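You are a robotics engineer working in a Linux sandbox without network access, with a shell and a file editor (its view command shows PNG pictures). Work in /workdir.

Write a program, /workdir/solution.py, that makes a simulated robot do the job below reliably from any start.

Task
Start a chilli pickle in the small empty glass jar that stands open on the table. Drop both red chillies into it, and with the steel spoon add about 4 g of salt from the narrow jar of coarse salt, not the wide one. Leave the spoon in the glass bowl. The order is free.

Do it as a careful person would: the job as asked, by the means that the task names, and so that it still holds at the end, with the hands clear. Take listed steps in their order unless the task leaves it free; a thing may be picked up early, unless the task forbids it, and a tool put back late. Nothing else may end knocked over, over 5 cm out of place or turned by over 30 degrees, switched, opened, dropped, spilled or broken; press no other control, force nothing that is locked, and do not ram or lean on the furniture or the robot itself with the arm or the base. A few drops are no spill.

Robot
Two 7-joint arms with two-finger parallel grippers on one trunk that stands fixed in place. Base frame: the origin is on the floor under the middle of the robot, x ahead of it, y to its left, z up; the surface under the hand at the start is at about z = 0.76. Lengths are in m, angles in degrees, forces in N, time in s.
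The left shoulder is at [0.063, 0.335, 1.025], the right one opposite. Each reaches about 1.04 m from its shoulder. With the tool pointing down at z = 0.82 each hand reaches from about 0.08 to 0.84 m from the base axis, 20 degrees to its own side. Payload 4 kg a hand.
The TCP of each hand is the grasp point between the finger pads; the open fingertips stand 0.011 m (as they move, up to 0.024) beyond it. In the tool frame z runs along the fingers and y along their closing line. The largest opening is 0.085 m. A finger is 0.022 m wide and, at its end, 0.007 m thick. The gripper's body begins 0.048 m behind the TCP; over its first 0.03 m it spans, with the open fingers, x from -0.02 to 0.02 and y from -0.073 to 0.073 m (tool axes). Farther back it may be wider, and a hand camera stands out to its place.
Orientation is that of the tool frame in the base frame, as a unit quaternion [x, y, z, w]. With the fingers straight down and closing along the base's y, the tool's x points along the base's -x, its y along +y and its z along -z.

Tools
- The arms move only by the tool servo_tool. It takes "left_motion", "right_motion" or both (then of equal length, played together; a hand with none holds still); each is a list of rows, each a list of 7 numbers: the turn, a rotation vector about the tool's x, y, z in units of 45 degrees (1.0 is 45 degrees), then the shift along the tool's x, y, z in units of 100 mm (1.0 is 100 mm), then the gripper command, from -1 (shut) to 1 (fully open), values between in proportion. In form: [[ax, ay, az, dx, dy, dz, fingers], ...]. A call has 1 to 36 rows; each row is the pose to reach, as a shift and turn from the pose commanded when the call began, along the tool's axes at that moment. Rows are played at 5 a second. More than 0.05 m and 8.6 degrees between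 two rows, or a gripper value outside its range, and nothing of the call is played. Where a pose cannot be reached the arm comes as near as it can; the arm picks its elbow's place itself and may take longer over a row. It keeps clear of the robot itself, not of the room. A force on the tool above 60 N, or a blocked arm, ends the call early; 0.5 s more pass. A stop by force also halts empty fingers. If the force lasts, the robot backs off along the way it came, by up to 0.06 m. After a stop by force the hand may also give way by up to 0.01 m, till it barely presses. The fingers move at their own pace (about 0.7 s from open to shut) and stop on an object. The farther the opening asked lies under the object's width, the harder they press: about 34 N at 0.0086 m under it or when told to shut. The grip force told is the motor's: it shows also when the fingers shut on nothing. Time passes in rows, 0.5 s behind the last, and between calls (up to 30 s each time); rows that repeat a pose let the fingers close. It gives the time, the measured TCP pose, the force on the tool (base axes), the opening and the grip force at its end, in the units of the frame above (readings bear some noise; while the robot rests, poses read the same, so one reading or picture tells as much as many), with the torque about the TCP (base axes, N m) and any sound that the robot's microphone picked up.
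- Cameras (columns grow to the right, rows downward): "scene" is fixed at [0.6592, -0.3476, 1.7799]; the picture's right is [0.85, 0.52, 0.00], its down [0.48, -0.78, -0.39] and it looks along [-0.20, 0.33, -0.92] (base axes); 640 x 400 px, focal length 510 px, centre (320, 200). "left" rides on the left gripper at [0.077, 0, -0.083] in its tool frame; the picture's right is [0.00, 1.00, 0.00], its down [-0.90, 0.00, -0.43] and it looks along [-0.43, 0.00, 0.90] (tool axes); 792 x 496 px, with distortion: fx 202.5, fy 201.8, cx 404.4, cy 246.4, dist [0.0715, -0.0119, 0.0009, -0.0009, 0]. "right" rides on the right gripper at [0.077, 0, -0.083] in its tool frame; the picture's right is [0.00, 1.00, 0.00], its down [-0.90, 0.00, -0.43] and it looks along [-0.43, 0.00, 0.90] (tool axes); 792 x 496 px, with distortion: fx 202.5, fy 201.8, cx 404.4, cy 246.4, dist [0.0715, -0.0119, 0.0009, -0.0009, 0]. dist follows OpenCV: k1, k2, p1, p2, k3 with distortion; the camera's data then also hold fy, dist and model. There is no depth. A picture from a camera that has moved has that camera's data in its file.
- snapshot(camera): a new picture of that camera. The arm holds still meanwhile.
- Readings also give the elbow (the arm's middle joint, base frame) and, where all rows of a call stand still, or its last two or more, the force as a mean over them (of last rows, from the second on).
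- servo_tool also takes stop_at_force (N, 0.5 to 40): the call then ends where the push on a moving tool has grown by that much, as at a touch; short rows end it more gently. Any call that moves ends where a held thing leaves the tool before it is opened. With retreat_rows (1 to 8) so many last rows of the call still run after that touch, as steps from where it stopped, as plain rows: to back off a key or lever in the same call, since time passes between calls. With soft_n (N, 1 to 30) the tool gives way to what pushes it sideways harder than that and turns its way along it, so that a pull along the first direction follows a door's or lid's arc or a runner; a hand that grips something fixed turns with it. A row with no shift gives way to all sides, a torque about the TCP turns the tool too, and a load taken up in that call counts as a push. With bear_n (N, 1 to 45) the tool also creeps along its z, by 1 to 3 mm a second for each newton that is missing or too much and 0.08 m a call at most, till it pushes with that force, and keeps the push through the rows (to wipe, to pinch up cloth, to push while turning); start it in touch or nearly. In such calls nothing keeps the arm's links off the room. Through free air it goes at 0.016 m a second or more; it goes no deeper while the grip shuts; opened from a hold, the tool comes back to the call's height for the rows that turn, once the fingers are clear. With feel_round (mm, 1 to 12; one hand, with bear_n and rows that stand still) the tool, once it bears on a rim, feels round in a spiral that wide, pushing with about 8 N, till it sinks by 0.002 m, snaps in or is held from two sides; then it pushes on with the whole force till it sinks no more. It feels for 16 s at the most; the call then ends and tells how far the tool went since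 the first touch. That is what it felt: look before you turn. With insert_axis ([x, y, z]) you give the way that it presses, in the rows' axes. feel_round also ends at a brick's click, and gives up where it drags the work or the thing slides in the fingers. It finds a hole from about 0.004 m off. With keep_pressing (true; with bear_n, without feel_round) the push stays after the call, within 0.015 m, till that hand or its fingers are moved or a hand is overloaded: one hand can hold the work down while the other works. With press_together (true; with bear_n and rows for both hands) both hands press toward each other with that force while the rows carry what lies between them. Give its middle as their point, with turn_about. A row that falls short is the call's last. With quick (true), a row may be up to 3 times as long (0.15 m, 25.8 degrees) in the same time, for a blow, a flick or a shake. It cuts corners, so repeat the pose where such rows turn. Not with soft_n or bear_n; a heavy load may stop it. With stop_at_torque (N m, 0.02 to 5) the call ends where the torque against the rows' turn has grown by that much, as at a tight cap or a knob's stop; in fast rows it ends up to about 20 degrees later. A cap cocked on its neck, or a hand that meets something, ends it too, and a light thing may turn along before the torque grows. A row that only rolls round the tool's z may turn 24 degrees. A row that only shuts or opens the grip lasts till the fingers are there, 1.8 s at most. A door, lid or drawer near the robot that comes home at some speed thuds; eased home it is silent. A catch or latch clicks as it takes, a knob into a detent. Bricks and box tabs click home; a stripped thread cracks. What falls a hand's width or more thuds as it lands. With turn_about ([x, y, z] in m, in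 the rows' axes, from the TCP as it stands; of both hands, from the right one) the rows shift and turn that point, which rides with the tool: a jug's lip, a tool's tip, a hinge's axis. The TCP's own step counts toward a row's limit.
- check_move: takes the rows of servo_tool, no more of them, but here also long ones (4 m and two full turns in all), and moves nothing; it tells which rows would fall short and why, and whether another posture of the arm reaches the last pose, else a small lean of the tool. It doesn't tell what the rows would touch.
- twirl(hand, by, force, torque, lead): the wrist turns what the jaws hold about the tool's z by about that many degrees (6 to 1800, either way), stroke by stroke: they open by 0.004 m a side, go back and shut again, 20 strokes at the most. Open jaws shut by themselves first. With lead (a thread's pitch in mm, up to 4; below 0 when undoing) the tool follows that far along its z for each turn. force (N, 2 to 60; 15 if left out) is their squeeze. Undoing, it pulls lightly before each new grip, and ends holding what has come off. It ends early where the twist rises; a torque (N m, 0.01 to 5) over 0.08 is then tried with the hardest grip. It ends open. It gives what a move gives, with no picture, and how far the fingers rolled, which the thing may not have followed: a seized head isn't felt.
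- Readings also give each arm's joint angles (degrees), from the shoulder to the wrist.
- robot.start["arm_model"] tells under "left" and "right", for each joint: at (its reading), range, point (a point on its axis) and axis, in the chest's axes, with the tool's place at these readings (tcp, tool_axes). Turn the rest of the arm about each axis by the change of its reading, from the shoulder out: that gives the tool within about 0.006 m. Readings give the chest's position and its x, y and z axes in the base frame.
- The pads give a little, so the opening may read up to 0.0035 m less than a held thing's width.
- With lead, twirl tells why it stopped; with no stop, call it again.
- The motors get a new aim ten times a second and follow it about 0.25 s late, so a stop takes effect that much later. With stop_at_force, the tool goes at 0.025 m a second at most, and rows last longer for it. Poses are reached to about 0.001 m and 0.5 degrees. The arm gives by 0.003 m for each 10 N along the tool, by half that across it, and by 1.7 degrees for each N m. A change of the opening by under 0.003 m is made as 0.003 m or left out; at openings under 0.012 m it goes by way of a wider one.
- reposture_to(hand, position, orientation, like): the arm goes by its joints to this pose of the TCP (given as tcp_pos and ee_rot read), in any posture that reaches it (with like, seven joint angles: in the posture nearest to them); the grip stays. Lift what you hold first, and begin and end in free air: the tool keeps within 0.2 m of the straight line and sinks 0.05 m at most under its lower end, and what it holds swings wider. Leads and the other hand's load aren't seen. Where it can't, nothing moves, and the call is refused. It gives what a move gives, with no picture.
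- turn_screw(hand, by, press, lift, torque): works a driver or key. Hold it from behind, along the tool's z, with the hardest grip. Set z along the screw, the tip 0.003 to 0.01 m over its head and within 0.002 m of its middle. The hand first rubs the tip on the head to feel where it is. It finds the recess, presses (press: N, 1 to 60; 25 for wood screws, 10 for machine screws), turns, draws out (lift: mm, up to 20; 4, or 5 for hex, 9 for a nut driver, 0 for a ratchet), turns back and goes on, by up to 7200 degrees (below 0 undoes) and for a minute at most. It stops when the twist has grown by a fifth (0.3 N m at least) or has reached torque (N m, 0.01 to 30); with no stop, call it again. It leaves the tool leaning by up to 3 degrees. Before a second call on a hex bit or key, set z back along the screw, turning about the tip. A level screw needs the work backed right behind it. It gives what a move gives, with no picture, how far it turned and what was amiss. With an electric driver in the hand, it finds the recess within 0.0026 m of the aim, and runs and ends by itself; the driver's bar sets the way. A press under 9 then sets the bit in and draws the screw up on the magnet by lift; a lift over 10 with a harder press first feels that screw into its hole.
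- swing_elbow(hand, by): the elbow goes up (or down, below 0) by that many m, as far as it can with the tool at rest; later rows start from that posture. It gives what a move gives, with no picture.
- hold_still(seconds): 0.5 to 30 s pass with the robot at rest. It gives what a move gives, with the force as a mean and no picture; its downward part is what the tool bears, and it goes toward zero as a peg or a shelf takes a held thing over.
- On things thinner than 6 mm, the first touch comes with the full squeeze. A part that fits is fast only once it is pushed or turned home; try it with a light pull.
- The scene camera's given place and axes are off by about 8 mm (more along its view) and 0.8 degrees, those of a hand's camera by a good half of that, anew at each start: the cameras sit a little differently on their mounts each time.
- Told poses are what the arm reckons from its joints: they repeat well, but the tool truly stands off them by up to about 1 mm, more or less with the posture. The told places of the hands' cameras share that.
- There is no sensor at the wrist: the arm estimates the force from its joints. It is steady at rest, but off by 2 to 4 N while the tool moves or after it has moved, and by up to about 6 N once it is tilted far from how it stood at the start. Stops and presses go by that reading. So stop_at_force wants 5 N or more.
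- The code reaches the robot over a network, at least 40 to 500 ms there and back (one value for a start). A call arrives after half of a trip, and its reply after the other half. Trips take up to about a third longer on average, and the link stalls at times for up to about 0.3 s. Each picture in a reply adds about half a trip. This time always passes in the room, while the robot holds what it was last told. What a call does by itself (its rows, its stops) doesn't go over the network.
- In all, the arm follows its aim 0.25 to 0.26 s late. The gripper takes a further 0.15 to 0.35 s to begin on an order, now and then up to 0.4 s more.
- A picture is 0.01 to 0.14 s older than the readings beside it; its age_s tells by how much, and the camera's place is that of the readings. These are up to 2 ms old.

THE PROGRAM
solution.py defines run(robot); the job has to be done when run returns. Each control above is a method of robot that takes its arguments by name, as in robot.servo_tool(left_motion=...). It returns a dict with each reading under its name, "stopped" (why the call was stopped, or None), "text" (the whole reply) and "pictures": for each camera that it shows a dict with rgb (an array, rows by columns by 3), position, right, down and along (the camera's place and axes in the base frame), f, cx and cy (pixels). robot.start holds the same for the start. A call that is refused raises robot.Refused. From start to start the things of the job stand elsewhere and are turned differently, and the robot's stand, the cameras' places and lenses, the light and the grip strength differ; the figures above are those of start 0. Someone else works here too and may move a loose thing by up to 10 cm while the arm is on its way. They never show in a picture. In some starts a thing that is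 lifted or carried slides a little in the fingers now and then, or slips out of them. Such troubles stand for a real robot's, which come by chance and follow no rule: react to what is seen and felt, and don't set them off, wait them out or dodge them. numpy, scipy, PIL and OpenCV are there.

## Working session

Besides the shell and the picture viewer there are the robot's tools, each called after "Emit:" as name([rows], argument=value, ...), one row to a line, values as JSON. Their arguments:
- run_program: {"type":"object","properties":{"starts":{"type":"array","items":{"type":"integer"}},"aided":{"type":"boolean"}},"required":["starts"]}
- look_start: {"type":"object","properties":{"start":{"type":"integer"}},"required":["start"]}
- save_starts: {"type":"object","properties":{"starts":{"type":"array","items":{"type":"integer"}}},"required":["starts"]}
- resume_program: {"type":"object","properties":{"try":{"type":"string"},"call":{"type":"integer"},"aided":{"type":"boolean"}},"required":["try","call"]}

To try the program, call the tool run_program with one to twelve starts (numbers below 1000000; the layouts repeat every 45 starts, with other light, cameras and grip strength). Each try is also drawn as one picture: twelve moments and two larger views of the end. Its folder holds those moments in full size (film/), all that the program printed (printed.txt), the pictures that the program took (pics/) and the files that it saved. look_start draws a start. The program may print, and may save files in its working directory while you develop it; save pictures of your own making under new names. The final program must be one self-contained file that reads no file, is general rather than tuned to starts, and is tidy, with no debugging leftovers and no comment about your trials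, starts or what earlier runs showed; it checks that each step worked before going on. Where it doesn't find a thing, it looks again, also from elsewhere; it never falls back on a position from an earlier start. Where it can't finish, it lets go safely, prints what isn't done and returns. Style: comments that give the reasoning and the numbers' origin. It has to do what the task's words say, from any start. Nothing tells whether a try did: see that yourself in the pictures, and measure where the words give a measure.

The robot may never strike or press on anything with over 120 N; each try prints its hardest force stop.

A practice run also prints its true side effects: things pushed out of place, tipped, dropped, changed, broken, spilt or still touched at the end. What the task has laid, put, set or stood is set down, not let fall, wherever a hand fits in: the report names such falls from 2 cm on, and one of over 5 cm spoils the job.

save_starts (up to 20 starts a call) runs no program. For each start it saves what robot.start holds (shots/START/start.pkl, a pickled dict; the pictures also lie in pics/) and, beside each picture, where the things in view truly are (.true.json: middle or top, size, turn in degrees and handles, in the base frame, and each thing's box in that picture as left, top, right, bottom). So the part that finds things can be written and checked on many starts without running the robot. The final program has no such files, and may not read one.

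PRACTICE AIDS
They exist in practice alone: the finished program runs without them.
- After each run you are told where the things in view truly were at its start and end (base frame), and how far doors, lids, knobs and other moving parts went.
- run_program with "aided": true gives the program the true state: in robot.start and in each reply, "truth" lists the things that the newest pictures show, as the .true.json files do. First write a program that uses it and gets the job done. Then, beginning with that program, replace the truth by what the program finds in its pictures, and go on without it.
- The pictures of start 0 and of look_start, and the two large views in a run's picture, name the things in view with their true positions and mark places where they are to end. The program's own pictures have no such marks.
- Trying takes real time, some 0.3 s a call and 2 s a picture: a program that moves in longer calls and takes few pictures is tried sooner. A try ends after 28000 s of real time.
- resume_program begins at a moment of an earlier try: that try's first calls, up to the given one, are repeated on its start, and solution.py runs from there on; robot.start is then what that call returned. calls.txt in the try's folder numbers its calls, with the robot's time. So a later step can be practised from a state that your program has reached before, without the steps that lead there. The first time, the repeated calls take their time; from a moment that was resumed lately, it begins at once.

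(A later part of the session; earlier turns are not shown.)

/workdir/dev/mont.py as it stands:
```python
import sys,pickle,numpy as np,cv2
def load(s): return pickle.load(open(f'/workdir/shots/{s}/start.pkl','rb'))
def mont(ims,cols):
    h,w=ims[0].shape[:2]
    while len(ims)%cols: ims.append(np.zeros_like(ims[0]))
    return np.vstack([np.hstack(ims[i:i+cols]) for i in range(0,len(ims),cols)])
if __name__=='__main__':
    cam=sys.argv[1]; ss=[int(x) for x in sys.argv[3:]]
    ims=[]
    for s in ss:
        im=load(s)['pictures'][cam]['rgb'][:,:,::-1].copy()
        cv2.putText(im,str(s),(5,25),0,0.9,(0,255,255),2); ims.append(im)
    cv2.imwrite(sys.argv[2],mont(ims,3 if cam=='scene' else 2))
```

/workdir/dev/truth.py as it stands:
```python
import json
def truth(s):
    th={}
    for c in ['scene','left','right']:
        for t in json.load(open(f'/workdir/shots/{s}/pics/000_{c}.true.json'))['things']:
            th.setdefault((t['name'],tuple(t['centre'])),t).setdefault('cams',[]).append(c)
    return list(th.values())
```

```bash
cd /workdir; python3 - <<'E'
import sys; sys.path.insert(0,'dev')
from mont import *
from truth import *
ims=[]
for s in [16,18,25]:
    d=load(s)
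    for c in ['scene','left','right']:
        im=d['pictures'][c]['rgb'][:,:,::-1].copy()
        ims.append(cv2.resize(im,(640,400),interpolation=cv2.INTER_AREA))
    for t in truth(s): print(s,t['name'],t['centre'],t['size'],t['yaw'],t['cams'])
cv2.imwrite('view/a.png',mont(ims,3))
E
```

```text
16 chilli [0.981, -0.609, 0.763] [0.02, 0.094, 0.01] 102.0 ['scene', 'left', 'right']
16 empty jar [0.999, -0.22, 0.819] [0.08, 0.08, 0.118] 1.0 ['scene', 'left', 'right']
16 chilli [1.193, -0.643, 0.764] [0.02, 0.094, 0.01] 99.0 ['scene', 'left', 'right']
16 spoon [0.84, -0.217, 0.8] [0.168, 0.037, 0.014] 103.0 ['scene', 'left', 'right']
16 salt jar [0.982, 0.174, 0.821] [0.076, 0.076, 0.123] 164.0 ['scene', 'left', 'right']
16 glass bowl [0.842, -0.262, 0.787] [0.129, 0.127, 0.053] 0.0 ['scene', 'left', 'right']
16 steel bowl [0.555, -0.07, 0.815] [0.116, 0.113, 0.11] 0.0 ['scene', 'left', 'right']
16 clay cup [0.545, -0.175, 0.78] [0.076, 0.074, 0.041] 0.0 ['scene', 'left', 'right']
18 chilli [0.618, -0.205, 0.763] [0.02, 0.094, 0.01] -62.0 ['scene', 'left', 'right']
18 empty jar [0.996, 0.13, 0.819] [0.08, 0.08, 0.118] -10.0 ['scene', 'left', 'right']
18 chilli [0.835, -0.459, 0.764] [0.02, 0.094, 0.01] 97.0 ['scene', 'left', 'right']
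18 spoon [0.794, 0.172, 0.8] [0.168, 0.037, 0.014] 58.0 ['scene', 'left', 'right']
18 salt jar [1.008, 0.481, 0.821] [0.076, 0.076, 0.123] 98.0 ['scene', 'left', 'right']
18 glass bowl [0.764, 0.139, 0.787] [0.129, 0.127, 0.053] -45.0 ['scene', 'left', 'right']
18 lemon wedge [0.491, 0.247, 0.77] [0.042, 0.024, 0.024] -53.0 ['scene', 'left', 'right']
18 lemon wedge [0.523, 0.214, 0.77] [0.042, 0.024, 0.024] -40.0 ['scene', 'left', 'right']
18 lemon wedge [0.511, 0.271, 0.771] [0.042, 0.024, 0.024] -46.0 ['scene', 'left', 'right']
18 lemon wedge [0.545, 0.236, 0.771] [0.042, 0.024, 0.024] -43.0 ['scene', 'left', 'right']
18 steel plate [0.52, 0.244, 0.77] [0.16, 0.156, 0.02] -45.0 ['scene', 'left', 'right']
18 lemon wedge [0.531, 0.291, 0.77] [0.042, 0.024, 0.024] -38.0 ['scene', 'left', 'right']
18 lemon wedge [0.566, 0.257, 0.77] [0.042, 0.024, 0.024] -55.0 ['scene', 'left', 'right']
25 chilli [1.16, -0.54, 0.763] [0.02, 0.094, 0.01] 140.0 ['scene', 'left', 'right']
25 empty jar [0.992, -0.015, 0.819] [0.08, 0.08, 0.118] -85.0 ['scene', 'left', 'right']
25 chilli [1.377, -0.496, 0.764] [0.02, 0.094, 0.01] -66.0 ['scene', 'left', 'right']
25 spoon [0.84, -0.117, 0.8] [0.168, 0.037, 0.014] 103.0 ['scene', 'left', 'right']
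25 salt jar [0.87, 0.256, 0.821] [0.076, 0.076, 0.123] 0.0 ['scene', 'left', 'right']
25 glass bowl [0.842, -0.162, 0.787] [0.129, 0.127, 0.053] 0.0 ['scene', 'left', 'right']
```

View /workdir/view/a.png

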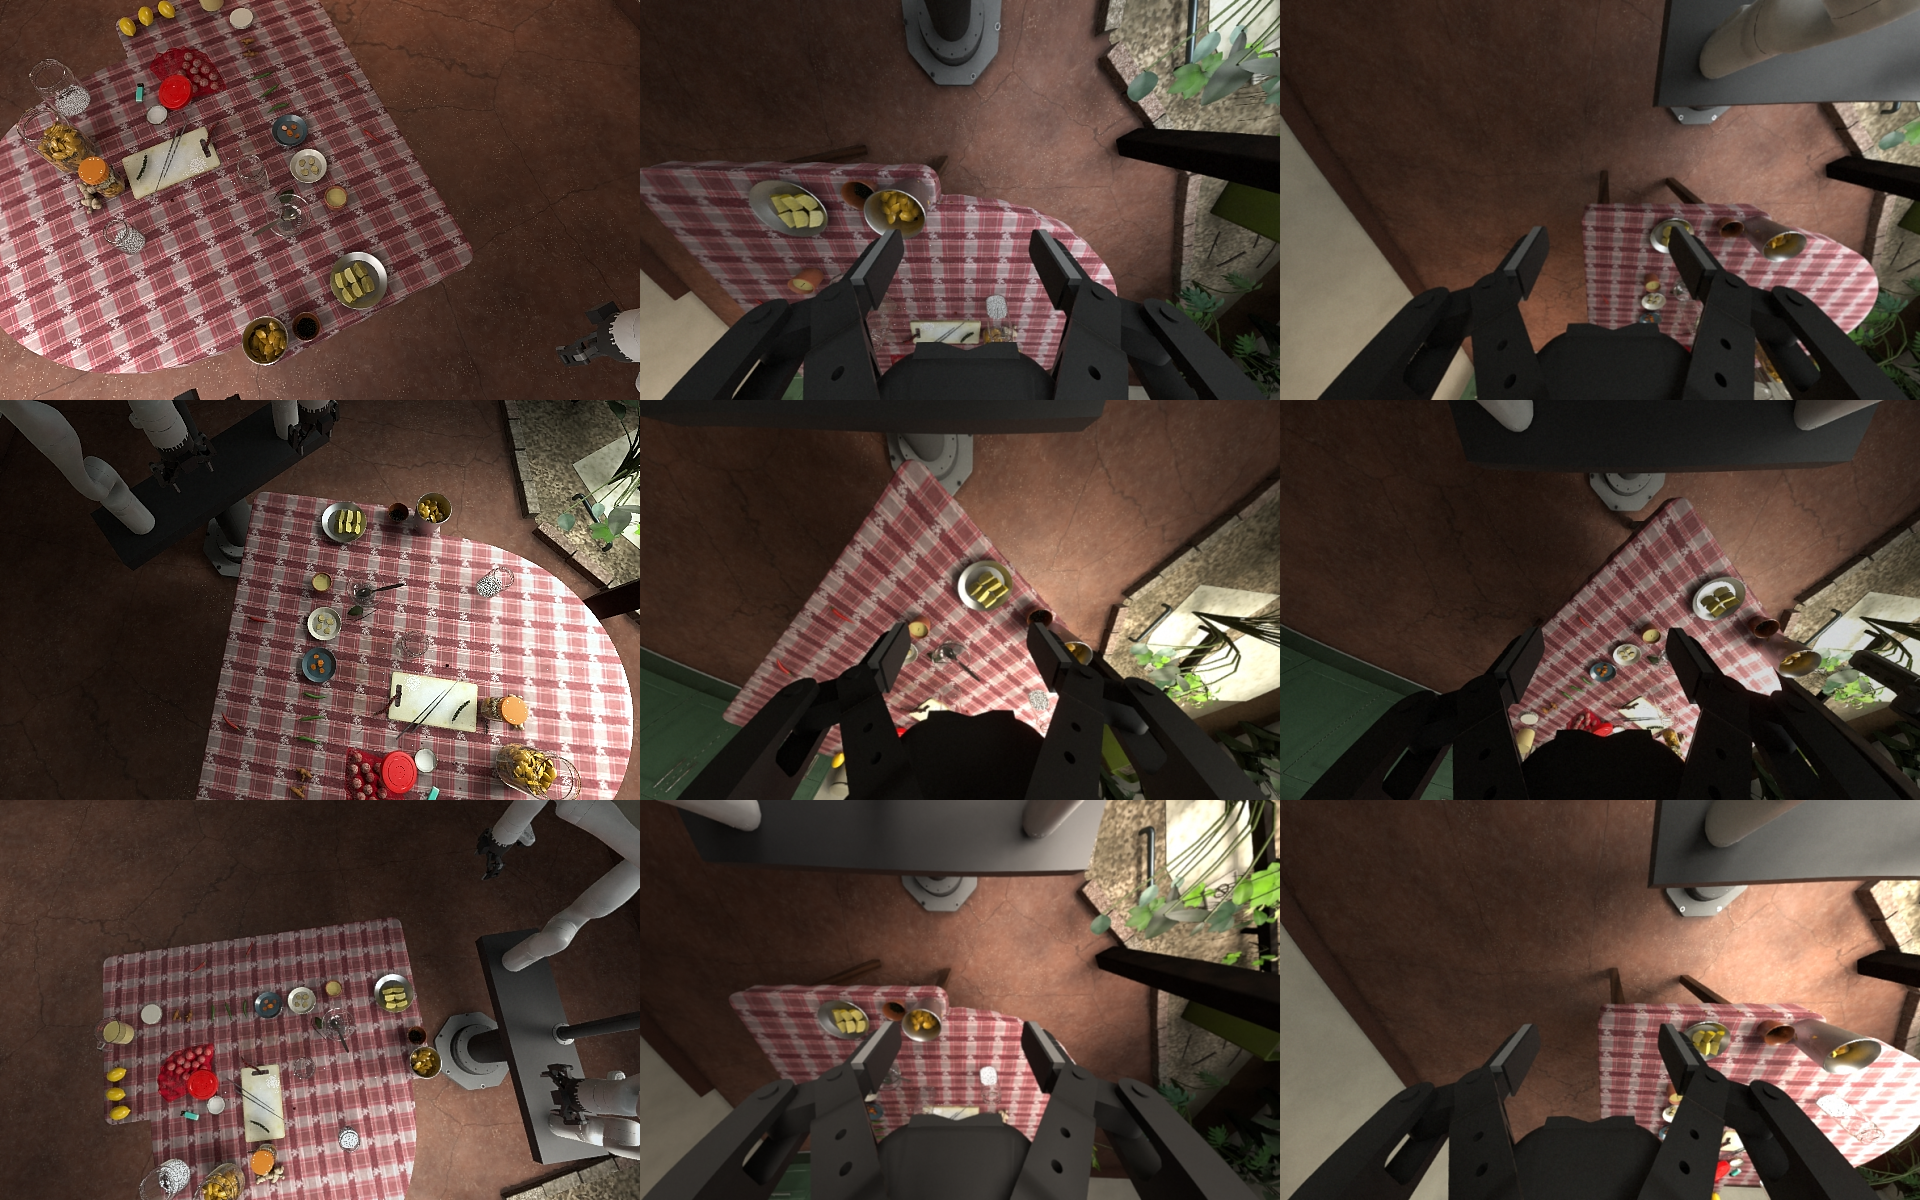

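```bash
cd /workdir; cat > dev/lib0.py <<'E'
import numpy as np, cv2, pickle, time
from scipy.spatial.transform import Rotation as Rot, Slerp
def unit(v): v=np.asarray(v,float); return v/np.linalg.norm(v)
def frame(z,x):
    z=unit(z); x=np.asarray(x,float); x=unit(x-z*(x@z)); return np.column_stack([x,np.cross(z,x),z])
def rot(ax,deg): return Rot.from_rotvec(unit(ax)*np.radians(deg)).as_matrix()
UP=np.array([0,0,1.])
CAM_P=np.array([0.077,0,-0.083]); CAM_A=unit([-0.434,0,0.901])
class Bot:
    def __init__(s,robot):
        s.r=robot; s.last=robot.start; s.grip={h:2*s.last[h+'_gripper_width']/0.085-1 for h in('left','right')}
        s.grip={h:min(1,g) for h,g in s.grip.items()}
        s.cmd={h:s.pose(h) for h in('left','right')}
    def pose(s,h): return np.array(s.last[h+'_tcp_pos']),Rot.from_quat(s.last[h+'_ee_rot']).as_matrix()
    def rows(s,h,poses,grips):
        p0,R0=s.cmd[h]
        return [[*map(float,Rot.from_matrix(R0.T@R).as_rotvec()/(np.pi/4)),*map(float,R0.T@(p-p0)/0.1),float(g)] for (p,R),g in zip(poses,grips)]
    def line(s,a,b,step=0.04,turn=7.5,n=1):
        ang=np.degrees(Rot.from_matrix(a[1].T@b[1]).magnitude())
        n=max(n,int(np.ceil(max(np.linalg.norm(b[0]-a[0])/step,ang/turn))))
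        rv=Rot.from_matrix(a[1].T@b[1]).as_rotvec()
        return [(a[0]+(b[0]-a[0])*k/n,a[1]@Rot.from_rotvec(rv*k/n).as_matrix()) for k in range(1,n+1)]
    def play(s,paths,grip=None,**kw):
        n=max(len(p) for p in paths.values())
        paths={h:p+[p[-1]]*(n-len(p)) for h,p in paths.items()}
        for h,g in (grip or {}).items(): s.grip[h]=g
        for i in range(0,n,36):
            a={h+'_motion':s.rows(h,p[i:i+36],[s.grip[h]]*36) for h,p in paths.items()}
            s.last=s.r.servo_tool(**a,**kw)
            for h,p in paths.items():
                want=p[i:i+36][-1]; got=s.pose(h)
                e=np.linalg.norm(want[0]-got[0]); ea=np.degrees(Rot.from_matrix(want[1].T@got[1]).magnitude())
                s.cmd[h]=want
                if s.last['stopped'] or e>0.006 or ea>3:
                    print('short',h,round(e,4),round(ea,1),s.last['stopped'],s.last['text'][-300:]); s.cmd[h]=got
            if s.last['stopped']: return False
        return True
    def go(s,h,p,R,step=0.04,turn=7.5,n=1,grip=None,**kw):
        return s.play({h:s.line(s.cmd[h],(np.array(p,float),R),step,turn,n)},None if grip is None else {h:grip},**kw)
    def fingers(s,h,w,n=4):
        return s.play({h:[s.cmd[h]]*n},{h:float(np.clip(2*w/0.085-1,-1,1))})
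    def snap(s,c):
        r=s.r.snapshot(camera=c); return r
def cam_pose(eye,at,down):
    # tool pose putting camera at eye looking at 'at'; 'down' = the picture's down
    a=unit(np.array(at,float)-eye); d=np.array(down,float); d=unit(d-a*(d@a)); r=np.cross(d,a)
    Ct=np.column_stack([[0,1,0],np.cross(CAM_A,[0,1,0]),CAM_A])
    R=np.column_stack([r,d,a])@Ct.T
    return np.array(eye,float)-R@CAM_P,R
E
cat dev/lib0.py > solution.py; cat >> solution.py <<'E'
def run(robot):
    b=Bot(robot)
    print(robot.start.keys())
    print([x for x in dir(robot)])
    T={t['name']:t for t in robot.start['truth']}
    print(robot.start['truth'])
    salt=np.array(T['salt jar']['centre']); sp=np.array(T['spoon']['centre']); jar=np.array(T['empty jar']['centre'])
    def view(h,eye,at,down):
        p,R=cam_pose(np.array(eye),at,down); t=time.time()
        b.go(h,p,R); print(p,R[:,2],time.time()-t,list(b.last['pictures']),b.last['text'])
        r=b.snap(h); print(r.keys(), r['text'])
    view('left',sp+[-0.03,0,0.2],sp+[0.05,0,0],[1,0,0])
    view('left',salt+[-0.07,0,0.21],salt+[0.05,0,0],[1,0,0])
    view('left',salt+[-0.18,0,0.16],salt+[0.0,0,0.08],[1,0,0])
    view('right',jar+[-0.07,-0.02,0.21],jar+[0.05,0,0],[1,0,0])
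E
```

```text
(no output)
```

Emit:
run_program(starts=[0], aided=true)

```text
start 0: the program ran to its end; ended at 11 s after 8 calls; force stops 0; side effects: none; picture: runs/003_start0/film.png
truly, at the start (base frame, m): chilli middle [0.407, -0.336, 0.763], turned -3.0 degrees; empty jar middle [0.629, -0.146, 0.819], turned -7.0 degrees; chilli middle [0.33, -0.187, 0.764], turned 115.0 degrees; spoon middle [0.683, 0.11, 0.8], turned 13.0 degrees; salt jar middle [0.82, 0.041, 0.821], turned 2.0 degrees; glass bowl middle [0.638, 0.108, 0.787], turned -90.0 degrees; candle middle [0.49, 0.115, 0.782], turned -90.0 degrees; ginger slice middle [0.504, -0.003, 0.773], turned -170.0 degrees; ginger slice middle [0.502, -0.002, 0.768], turned -90.0 degrees; chilli middle [0.509, -0.253, 0.764], turned -90.0 degrees; ginger slice middle [0.499, -0.031, 0.768], turned -20.0 degrees; chilli middle [0.509, -0.323, 0.763], turned -95.0 degrees; white saucer middle [0.515, -0.02, 0.769], turned -90.0 degrees; ginger slice middle [0.533, -0.01, 0.768], turned 120.0 degrees; turmeric slice middle [0.497, -0.164, 0.767], turned 50.0 degrees; turmeric slice middle [0.519, -0.147, 0.773], turned -170.0 degrees
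truly, at the end (base frame, m): chilli middle [0.407, -0.336, 0.763], turned -3.0 degrees; empty jar middle [0.629, -0.146, 0.819], turned -7.0 degrees; spoon middle [0.683, 0.11, 0.8], turned 13.0 degrees; salt jar middle [0.82, 0.041, 0.821], turned 2.0 degrees; glass bowl middle [0.638, 0.108, 0.787], turned -90.0 degrees; turmeric slice middle [0.526, -0.172, 0.769], turned -20.0 degrees; turmeric slice middle [0.519, -0.147, 0.773], turned -170.0 degrees; turmeric slice middle [0.517, -0.15, 0.768], turned -90.0 degrees; blue saucer middle [0.515, -0.155, 0.769], turned -90.0 degrees; red pepper spike middle [0.744, -0.25, 0.77], turned -90.0 degrees; turmeric slice middle [0.502, -0.13, 0.768], turned 120.0 degrees; turmeric slice middle [0.497, -0.164, 0.767], turned 50.0 degrees; leafy twig middle [0.634, 0.032, 0.766], turned -90.0 degrees; ginger slice middle [0.527, -0.041, 0.767], turned 50.0 degrees; chilli middle [0.509, -0.253, 0.764], turned -90.0 degrees; ginger slice middle [0.533, -0.01, 0.768], turned 120.0 degrees
y 0.034 m and 2.0 degrees)
right_tcp_pos: [0.3734, -0.2676, 1.1689]
right_ee_rot: [-0.001, 1.0, 0.0, 0.0]
right_contact_force: [0.6, -0.3, -0.7]
right_ft_torque: [0.15, -0.03, 0.14]
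right_gripper_width: 0.0851
right_finger_force: 0.1
right_joint angles: [117.7, -24.6, 72.5, 84.6, 24.0, 102.1, 138.6]
right_elbow: [0.148, -0.476, 1.4099]
left joints allow a turn about the tool's z of: [10.0, -330.0]
chest position: [-0.0002, 0.0001, 1.0247]
chest axes: [[1.0, 0.0, 0.0], [0.0, 1.0, 0.0], [0.0, 0.0, 1.0]]
dict_keys(['stopped', 'text', 'taken', 'truth', 'pictures']) taken
[0.75241325 0.041      0.96753665] [ 0.64702932  0.         -0.76246512] 6.4751060009002686 [] time_s: 7.9
left_tcp_pos: [0.7528, 0.0413, 0.9662]
left_ee_rot: [0.001, 0.939, 0.002, 0.344]
left_contact_force: [-3.5, 1.7, 0.8]
left_ft_torque: [-0.34, -0.3, -0.27]
left_gripper_width: 0.0851
left_finger_force: 0.1
left_joint angles: [36.0, 42.9, 10.9, 72.1, 22.8, 32.0, 134.1]
left_elbow: [0.2949, 0.1661, 1.3321]
right_tcp_pos: [0.3734, -0.2675, 1.1689]
right_ee_rot: [-0.001, 1.0, 0.0, 0.0]
right_contact_force: [0.3, 0.0, -0.5]
right_ft_torque: [0.02, -0.03, 0.13]
right_gripper_width: 0.0851
right_finger_force: 0.2
right_joint angles: [117.7, -24.6, 72.5, 84.6, 24.0, 102.1, 138.6]
right_elbow: [0.148, -0.476, 1.4099]
left joints allow a turn about the tool's z of: [60.0, -360.0]
chest position: [-0.0002, 0.0001, 1.0247]
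chest axes: [[1.0, 0.0, 0.0], [0.0, 1.0, 0.0], [0.0, 0.0, 1.0]]
dict_keys(['stopped', 'text', 'taken', 'truth', 'pictures']) taken
[ 0.641486   -0.15864752  0.95179896] [ 0.06826025  0.09458796 -0.99317353] 6.119434356689453 [] time_s: 10.6
left_tcp_pos: [0.7527, 0.0411, 0.9666]
left_ee_rot: [0.001, 0.939, 0.002, 0.344]
left_contact_force: [-2.7, 2.5, 1.7]
left_ft_torque: [-0.38, -0.12, -0.41]
left_gripper_width: 0.0851
left_finger_force: 0.0
left_joint angles: [36.0, 42.8, 10.9, 72.1, 22.8, 32.1, 134.1]
left_elbow: [0.295, 0.166, 1.3329]
right_tcp_pos: [0.6412, -0.1578, 0.9516]
right_ee_rot: [-0.001, 0.998, 0.045, 0.031]
right_contact_force: [1.1, 2.1, -0.5]
right_ft_torque: [-0.27, -0.07, 0.17]
right_gripper_width: 0.0851
right_finger_force: 0.1
right_joint angles: [165.1, -56.0, 110.6, 65.6, 49.7, 81.9, 136.5]
right_elbow: [0.397, -0.405, 1.2649]
right joints allow a turn about the tool's z of: [320.0, -40.0]
chest position: [-0.0002, 0.0001, 1.0247]
chest axes: [[1.0, 0.0, 0.0], [0.0, 1.0, 0.0], [0.0, 0.0, 1.0]]
dict_keys(['stopped', 'text', 'taken', 'truth', 'pictures']) taken
```

```bash
cd /workdir; ls -R runs | head -60; cat runs/003_start0/calls.txt; head -c 6000 runs/003_start0/printed.txt | cut -c1-600; grep -n short -A6 runs/003_start0/printed.txt
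```

```text
runs:
003_start0

runs/003_start0:
calls.txt
film
film.png
pics
printed.txt
solution.py

runs/003_start0/film:
00_0s.png
01_0s.png
02_0s.png
03_8s.png
04_8s.png
05_8s.png
06_8s.png
07_8s.png
08_8s.png
09_11s.png
10_11s.png
11_11s.png

runs/003_start0/pics:
000_left.json
000_left.png
000_right.json
000_right.png
000_scene.json
000_scene.png
002_left.json
002_left.png
004_left.json
004_left.png
007_left.json
007_left.png
009_right.json
009_right.png
1 3.6 s servo_tool
2 3.6 s snapshot
3 4.8 s servo_tool
4 4.9 s snapshot
5 7.9 s servo_tool
6 8.0 s snapshot
7 10.6 s servo_tool
8 10.6 s snapshot
dict_keys(['stopped', 'text', 'time_s', 'left_tcp_pos', 'left_ee_rot', 'left_contact_force', 'left_ft_torque', 'left_gripper_width', 'left_finger_force', 'left_joint angles', 'left_elbow', 'right_tcp_pos', 'right_ee_rot', 'right_contact_force', 'right_ft_torque', 'right_gripper_width', 'right_finger_force', 'right_joint angles', 'right_elbow', 'chest position', 'chest axes', 'truth', 'pictures', 'arm_model'])
['Refused', '__class__', '__delattr__', '__dict__', '__dir__', '__doc__', '__eq__', '__firstlineno__', '__format__', '__ge__', '__getattr__', '__getattribute__', '__getstate__', '__gt__', '__hash__', '__init__', '__init_subclass__', '__le__', '__lt__', '__module__', '__ne__', '__new__', '__reduce__', '__reduce_ex__', '__repr__', '__setattr__', '__sizeof__', '__static_attributes__', '__str__', '__subclasshook__', '__weakref__', '_answer', '_n', 'start']
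[{'name': 'chilli', 'centre': [0.407, -0.336, 0.763], 'size': [0.02, 0.094, 0.01], 'yaw': -3.0, 'tilt': 41, 'foot_top_z': [0.749, 0.778]}, {'name': 'empty jar', 'centre': [0.629, -0.146, 0.819], 'size': [0.08, 0.08, 0.118], 'yaw': -7.0, 'tilt': 0, 'foot_top_z': [0.76, 0.878]}, {'name': 'chilli', 'centre': [0.33, -0.187, 0.764], 'size': [0.02, 0.094, 0.01], 'yaw': 115.0, 'tilt': 15, 'foot_top_z': [0.753, 0.774]}, {'name': 'spoon', 'centre': [0.683, 0.11, 0.8], 'size': [0.168, 0.037, 0.014], 'yaw': 13.0, 'tilt': 25, 'foot_top_z': [0.757, 0.843]}, {'name': 'salt jar', 'centre': [0.82, 0.041, 0.82
short left 0.013 0.4 None 851
right_finger_force: 0.0
right_joint angles: [117.7, -24.6, 72.5, 84.6, 24.0, 102.1, 138.6]
right_elbow: [0.148, -0.476, 1.4099]
left joints allow a turn about the tool's z of: [10.0, -330.0]
chest position: [-0.0002, 0.0001, 1.0247]
chest axes: [[1.0, 0.0, 0.0], [0.0, 1.0, 0.0], [0.0, 0.0, 1.0]]
[0.7241486  0.11       0.91193254] [-0.06833052  0.         -0.99766274] 8.96945858001709 [] time_s: 3.6
left_tcp_pos: [0.7128, 0.1102, 0.9182]
left_ee_rot: [-0.001, 1.0, -0.002, -0.031]
left_contact_force: [-2.0, -0.2, 1.1]
left_ft_torque: [0.0, -0.15, 0.02]
left_gripper_width: 0.0851
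left_finger_force: 0.0
left_joint angles: [17.9, 73.1, -1.5, 2.3, 0.1, 108.0, 161.6]
left_elbow: [0.4448, 0.2108, 1.1481]
left hand out of reach, approached as far as the arm can: row 11 (row 11: joint 4 at its end (1 is at the shoulder); short by 0.013 m and 0.0 degrees)
right_tcp_pos: [0.3734, -0.2675, 1.1688]
right_ee_rot: [-0.001, 1.0, 0.0, 0.0]
right_contact_force: [0.4, -0.3, -0.7]
right_ft_torque: [0.15, -0.05, 0.14]
right_gripper_width: 0.0851
right_finger_force: 0.0
right_joint angles: [117.7, -24.6, 72.5, 84.6, 24.0, 102.1, 138.6]
right_elbow: [0.148, -0.476, 1.4099]
left joints allow a turn about the tool's z of: [10.0, -330.0]
chest position: [-0.0002, 0.0001, 1.0247]
chest axes: [[1.0, 0.0, 0.0], [0.0, 1.0, 0.0], [0.0, 0.0, 1.0]]
dict_keys(['stopped', 'text', 'taken', 'truth', 'pictures']) taken
short left 0.1412 7.4 None 851
right_finger_force: 0.1
right_joint angles: [117.7, -24.6, 72.5, 84.6, 24.0, 102.1, 138.6]
right_elbow: [0.148, -0.476, 1.4099]
left joints allow a turn about the tool's z of: [10.0, -330.0]
chest position: [-0.0002, 0.0001, 1.0247]
chest axes: [[1.0, 0.0, 0.0], [0.0, 1.0, 0.0], [0.0, 0.0, 1.0]]
[0.83263649 0.041      0.95361001] [ 0.07019815  0.         -0.99753307] 2.4841132164001465 [] time_s: 4.8
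left_tcp_pos: [0.7139, 0.1091, 0.9189]
left_ee_rot: [-0.001, 1.0, -0.003, -0.029]
left_contact_force: [-2.6, 0.3, 0.5]
left_ft_torque: [-0.09, -0.18, 0.01]
left_gripper_width: 0.0851
left_finger_force: 0.0
left_joint angles: [18.0, 73.5, -1.4, 1.1, 0.1, 108.4, 161.5]
left_elbow: [0.445, 0.211, 1.1439]
left hand out of reach, approached as far as the arm can: row 1 (row 1: joint 4 at its end (1 is at the shoulder); short by 0.034 m and 2.0 degrees)
right_tcp_pos: [0.3734, -0.2676, 1.1689]
right_ee_rot: [-0.001, 1.0, 0.0, 0.0]
right_contact_force: [0.6, -0.3, -0.7]
right_ft_torque: [0.15, -0.03, 0.14]
right_gripper_width: 0.0851
right_finger_force: 0.1
right_joint angles: [117.7, -24.6, 72.5, 84.6, 24.0, 102.1, 138.6]
right_elbow: [0.148, -0.476, 1.4099]
left joints allow a turn about the tool's z of: [10.0, -330.0]
chest position: [-0.0002, 0.0001, 1.0247]
chest axes: [[1.0, 0.0, 0.0], [0.0, 1.0, 0.0], [0.0, 0.0, 1.0]]
dict_keys(['stopped', 'text', 'taken', 'truth', 'pictures'
4:short left 0.013 0.4 None 851
5-right_finger_force: 0.0
6-right_joint angles: [117.7, -24.6, 72.5, 84.6, 24.0, 102.1, 138.6]
7-right_elbow: [0.148, -0.476, 1.4099]
8-left joints allow a turn about the tool's z of: [10.0, -330.0]
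9-chest position: [-0.0002, 0.0001, 1.0247]
10-chest axes: [[1.0, 0.0, 0.0], [0.0, 1.0, 0.0], [0.0, 0.0, 1.0]]
--
20:left hand out of reach, approached as far as the arm can: row 11 (row 11: joint 4 at its end (1 is at the shoulder); short by 0.013 m and 0.0 degrees)
21-right_tcp_pos: [0.3734, -0.2675, 1.1688]
22-right_ee_rot: [-0.001, 1.0, 0.0, 0.0]
23-right_contact_force: [0.4, -0.3, -0.7]
24-right_ft_torque: [0.15, -0.05, 0.14]
25-right_gripper_width: 0.0851
26-right_finger_force: 0.0
--
33:short left 0.1412 7.4 None 851
34-right_finger_force: 0.1
35-right_joint angles: [117.7, -24.6, 72.5, 84.6, 24.0, 102.1, 138.6]
36-right_elbow: [0.148, -0.476, 1.4099]
37-left joints allow a turn about the tool's z of: [10.0, -330.0]
38-chest position: [-0.0002, 0.0001, 1.0247]
39-chest axes: [[1.0, 0.0, 0.0], [0.0, 1.0, 0.0], [0.0, 0.0, 1.0]]
--
49:left hand out of reach, approached as far as the arm can: row 1 (row 1: joint 4 at its end (1 is at the shoulder); short by 0.034 m and 2.0 degrees)
50-right_tcp_pos: [0.3734, -0.2676, 1.1689]
51-right_ee_rot: [-0.001, 1.0, 0.0, 0.0]
52-right_contact_force: [0.6, -0.3, -0.7]
53-right_ft_torque: [0.15, -0.03, 0.14]
54-right_gripper_width: 0.0851
55-right_finger_force: 0.1
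```

```bash
cd /workdir; cat > dev/crop.py <<'E'
import sys,cv2,numpy as np
# usage: crop.py out scale cols  file:x0,y0,x1,y1 ...
out=sys.argv[1]; sc=float(sys.argv[2]); cols=int(sys.argv[3]); ims=[]
for a in sys.argv[4:]:
    f,*b=a.split(':'); im=cv2.imread(f)
    if b: x0,y0,x1,y1=map(int,b[0].split(',')); im=im[y0:y1,x0:x1]
    im=cv2.resize(im,None,fx=sc,fy=sc,interpolation=cv2.INTER_CUBIC if sc>1 else cv2.INTER_AREA)
    cv2.putText(im,f.split('/')[-1][:-4],(3,14),0,0.5,(0,255,255),1); ims.append(im)
H=max(i.shape[0] for i in ims); W=max(i.shape[1] for i in ims)
ims=[cv2.copyMakeBorder(i,0,H-i.shape[0],0,W-i.shape[1],0) for i in ims]
while len(ims)%cols: ims.append(np.zeros_like(ims[0]))
cv2.imwrite(out,np.vstack([np.hstack(ims[i:i+cols]) for i in range(0,len(ims),cols)]))
E
P=runs/003_start0/pics; python3 dev/crop.py view/a.png 1 2 $P/002_left.png $P/004_left.png $P/007_left.png $P/009_right.png
```

```text
(no output)
```

View /workdir/view/a.png

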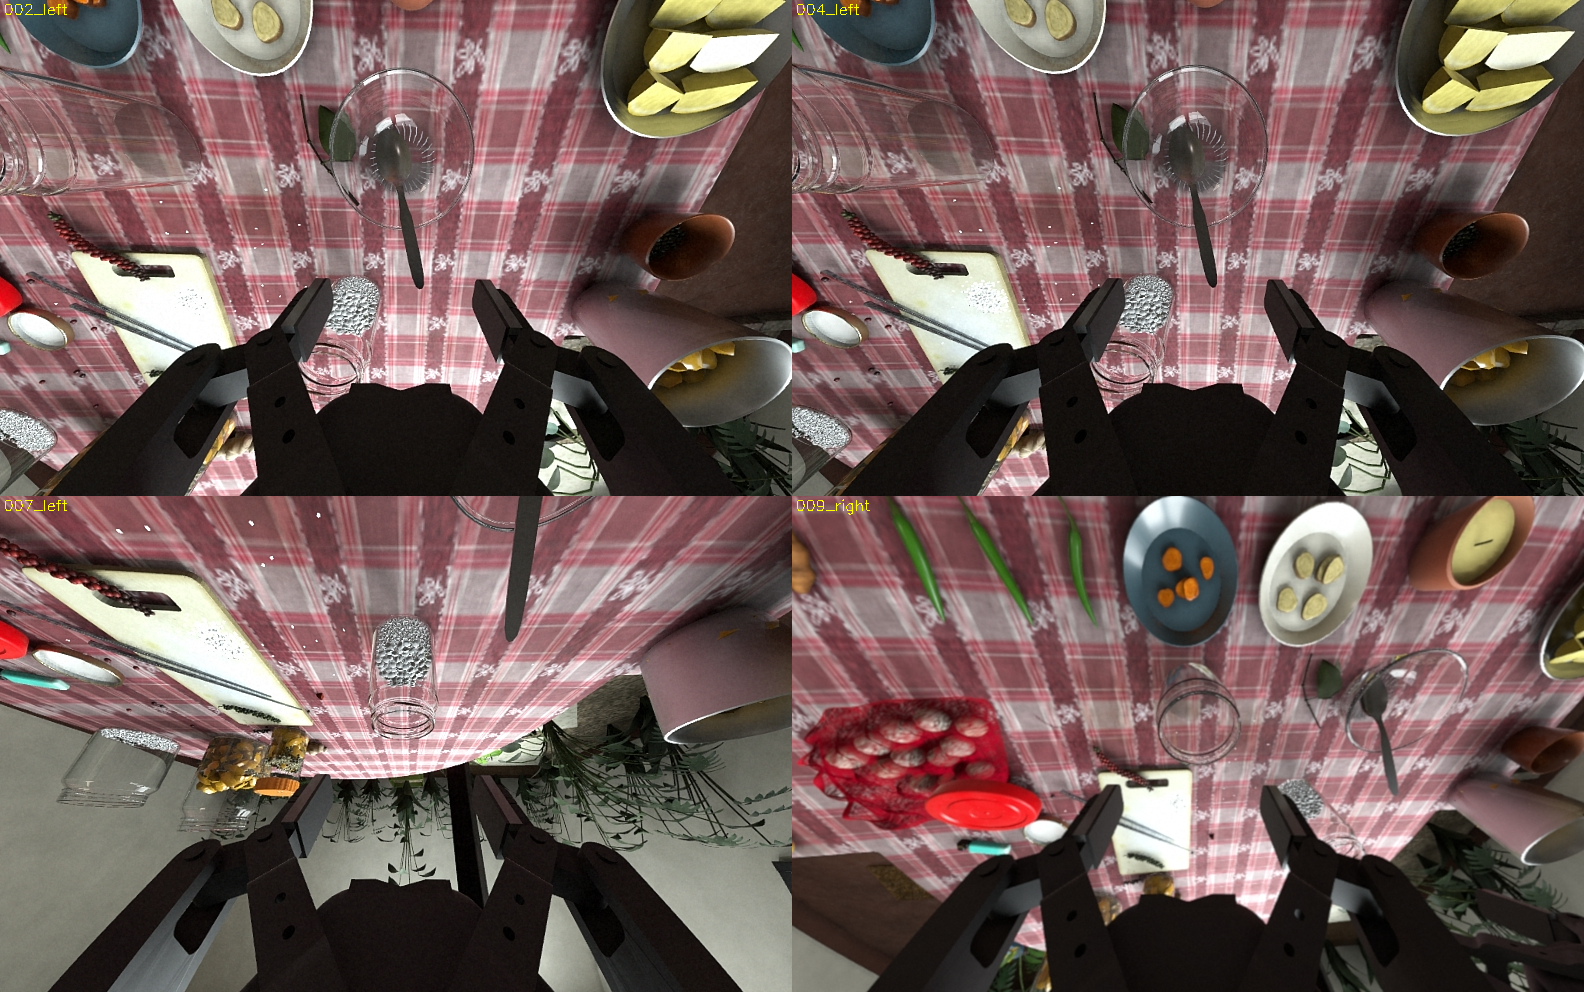

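```bash
cd /workdir; P=runs/003_start0/pics; python3 dev/crop.py view/a.png 3.5 3 $P/002_left.png:320,60,490,300 $P/007_left.png:320,70,490,300 $P/009_right.png:320,100,490,300 
```

```text
(no output)
```

View /workdir/view/a.png

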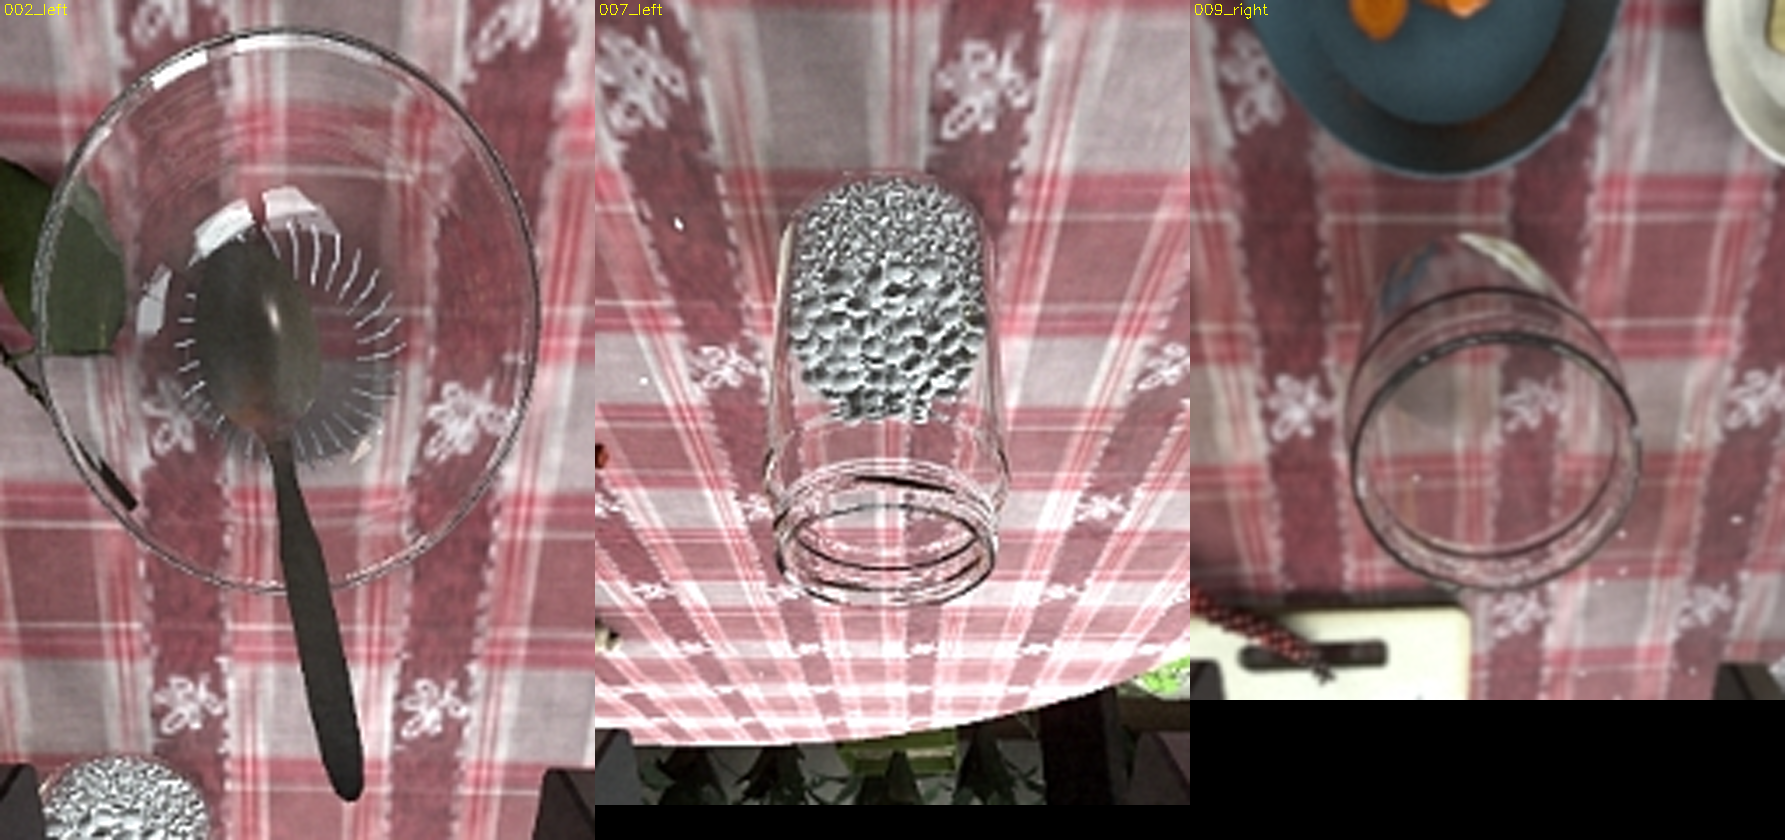

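View /workdir/runs/003_start0/film.png

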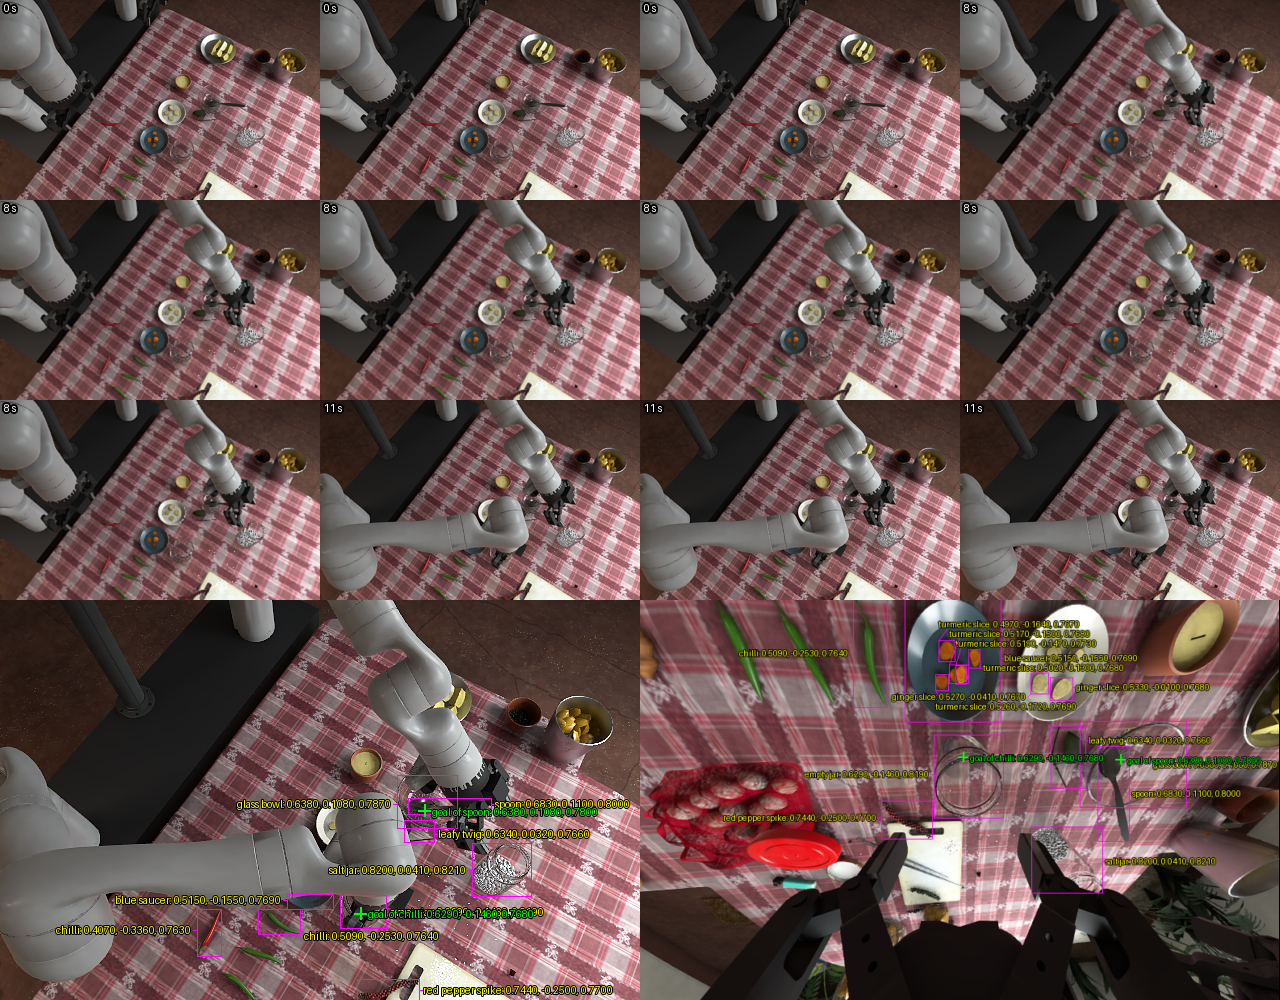

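```bash
cd /workdir
cat > dev/kin.py <<'E'
import numpy as np
from scipy.spatial.transform import Rotation as Rot
def axrot(a,t):
    x,y,z=a; K=np.array([[0,-z,y],[z,0,-x],[-y,x,0]]); return np.eye(3)+np.sin(t)*K+(1-np.cos(t))*K@K
class Arm:
    def __init__(s,start,h):
        m=start['arm_model'][h]; s.q0=np.radians(m['at']); s.lim=np.radians(m['range'])
        c=np.array(start['chest position']); 
        s.pt=np.array(m['point'])+c; s.ax=np.array(m['axis']); s.ax/=np.linalg.norm(s.ax,axis=1)[:,None]
        s.tcp=np.array(m['tcp'])+c; s.R=Rot.from_matrix(np.array(m['tool_axes']).T).as_matrix()
    def fk(s,q):
        R=np.eye(3); t=np.zeros(3); P=[];A=[]
        for i in range(7):
            P.append(R@s.pt[i]+t); A.append(R@s.ax[i])
            Ri=axrot(s.ax[i],q[i]-s.q0[i]); t=t+R@(s.pt[i]-Ri@s.pt[i]); R=R@Ri
        return R@s.tcp+t,R@s.R,np.array(P),np.array(A)
    def ik(s,p,R,q,it=60,margin=np.radians(4),centre=0.0):
        q=np.array(q,float); lo,hi=s.lim[:,0]+margin,s.lim[:,1]-margin
        for k in range(it):
            pp,RR,P,A=s.fk(q)
            e=np.r_[p-pp,0.3*Rot.from_matrix(R@RR.T).as_rotvec()]
            if np.linalg.norm(e)<3e-4 and (centre==0 or k>it//2): break
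            J=np.vstack([np.cross(A,pp-P).T,0.3*A.T])
            for _ in range(2):
                Ji=J.T@np.linalg.inv(J@J.T+2e-4*np.eye(6)); dq=Ji@e
                if centre and k<=it//2:
                    u=(q-(lo+hi)/2)/((hi-lo)/2); dq+=(np.eye(7)-Ji@J)@(-centre*u**3)
                stuck=((q<=lo)&(dq<0))|((q>=hi)&(dq>0))
                if not stuck.any(): break
                J[:,stuck]=0
            q=np.clip(q+dq*min(1,0.3/max(1e-9,abs(dq).max())),lo,hi)
        return q,np.linalg.norm(e)
E
cat dev/lib0.py dev/kin.py > dev/base.py
cat >> dev/base.py <<'E'
def jump(b,h,p,R,like=None):
    arm=Arm(b.r.start if 'arm_model' in b.r.start else pickle.load(open('/workdir/shots/0/start.pkl','rb')),h)
    q=np.radians(b.last[h+'_joint angles']); best=None
    for d in (0,np.pi,-np.pi):
        q0=q.copy(); q0[6]=np.clip(q0[6]+d,-2.9,2.9)
        q1,e=arm.ik(p,R,q0,it=100,centre=0.3)
        c=e*1000+abs(q1-q).sum()
        if best is None or c<best[0]: best=(c,q1,e)
    print('jump',h,np.round(p,3),np.degrees(best[1]).round(),round(best[2],4))
    try:
        b.last=b.r.reposture_to(hand=h,position=[*map(float,p)],orientation=[*map(float,Rot.from_matrix(R).as_quat())],like=[*map(float,np.degrees(best[1]))])
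    except b.r.Refused as ex:
        print('refused',ex); return False
    b.cmd[h]=(np.array(p),R); print('   got',b.last['time_s'],b.last[h+'_joint angles'],np.round(b.pose(h)[0]-p,4),b.last['stopped']); return True
E
cp dev/base.py solution.py; cat >> solution.py <<'E'
def run(robot):
    b=Bot(robot)
    T={t['name']:t for t in robot.start['truth']}
    salt=np.array(T['salt jar']['centre']); sp=np.array(T['spoon']['centre']); jar=np.array(T['empty jar']['centre'])
    def view(h,eye,at,down,j=False):
        p,R=cam_pose(np.array(eye),at,down); t=time.time()
        (jump(b,h,p,R) if j else b.go(h,p,R)); print(p,R[:,2],time.time()-t,b.last[h+'_joint angles'])
        r=b.snap(h)
    top=salt+[0,0,0.0615]
    view('left',top+[-0.1,0.03,0.2],top+[0,0,-0.05],[-1,0.3,0],True)
    view('left',top+[-0.02,0.0,0.12],top+[0,0,-0.05],[-1,0.3,0])
    view('left',top+[-0.0,0.0,0.11],top+[0.03,-0.01,-0.05],[-1,0.3,0])
    view('left',top+[-0.1,0.03,0.15],top+[0,0,-0.05],[-1,0.3,0])
    b.go('left',[0.6,0.3,1.1],b.cmd['left'][1])
    top=jar+[0,0,0.059]
    view('right',top+[-0.1,-0.03,0.2],top+[0,0,-0.05],[-1,-0.3,0],True)
    view('right',top+[0,0,0.125],top+[0.0,0,-0.05],[-1,-0.3,0])
    view('right',top+[-0.1,-0.03,0.15],top+[0,0,-0.05],[-1,-0.3,0])
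E
```

```text
(no output)
```

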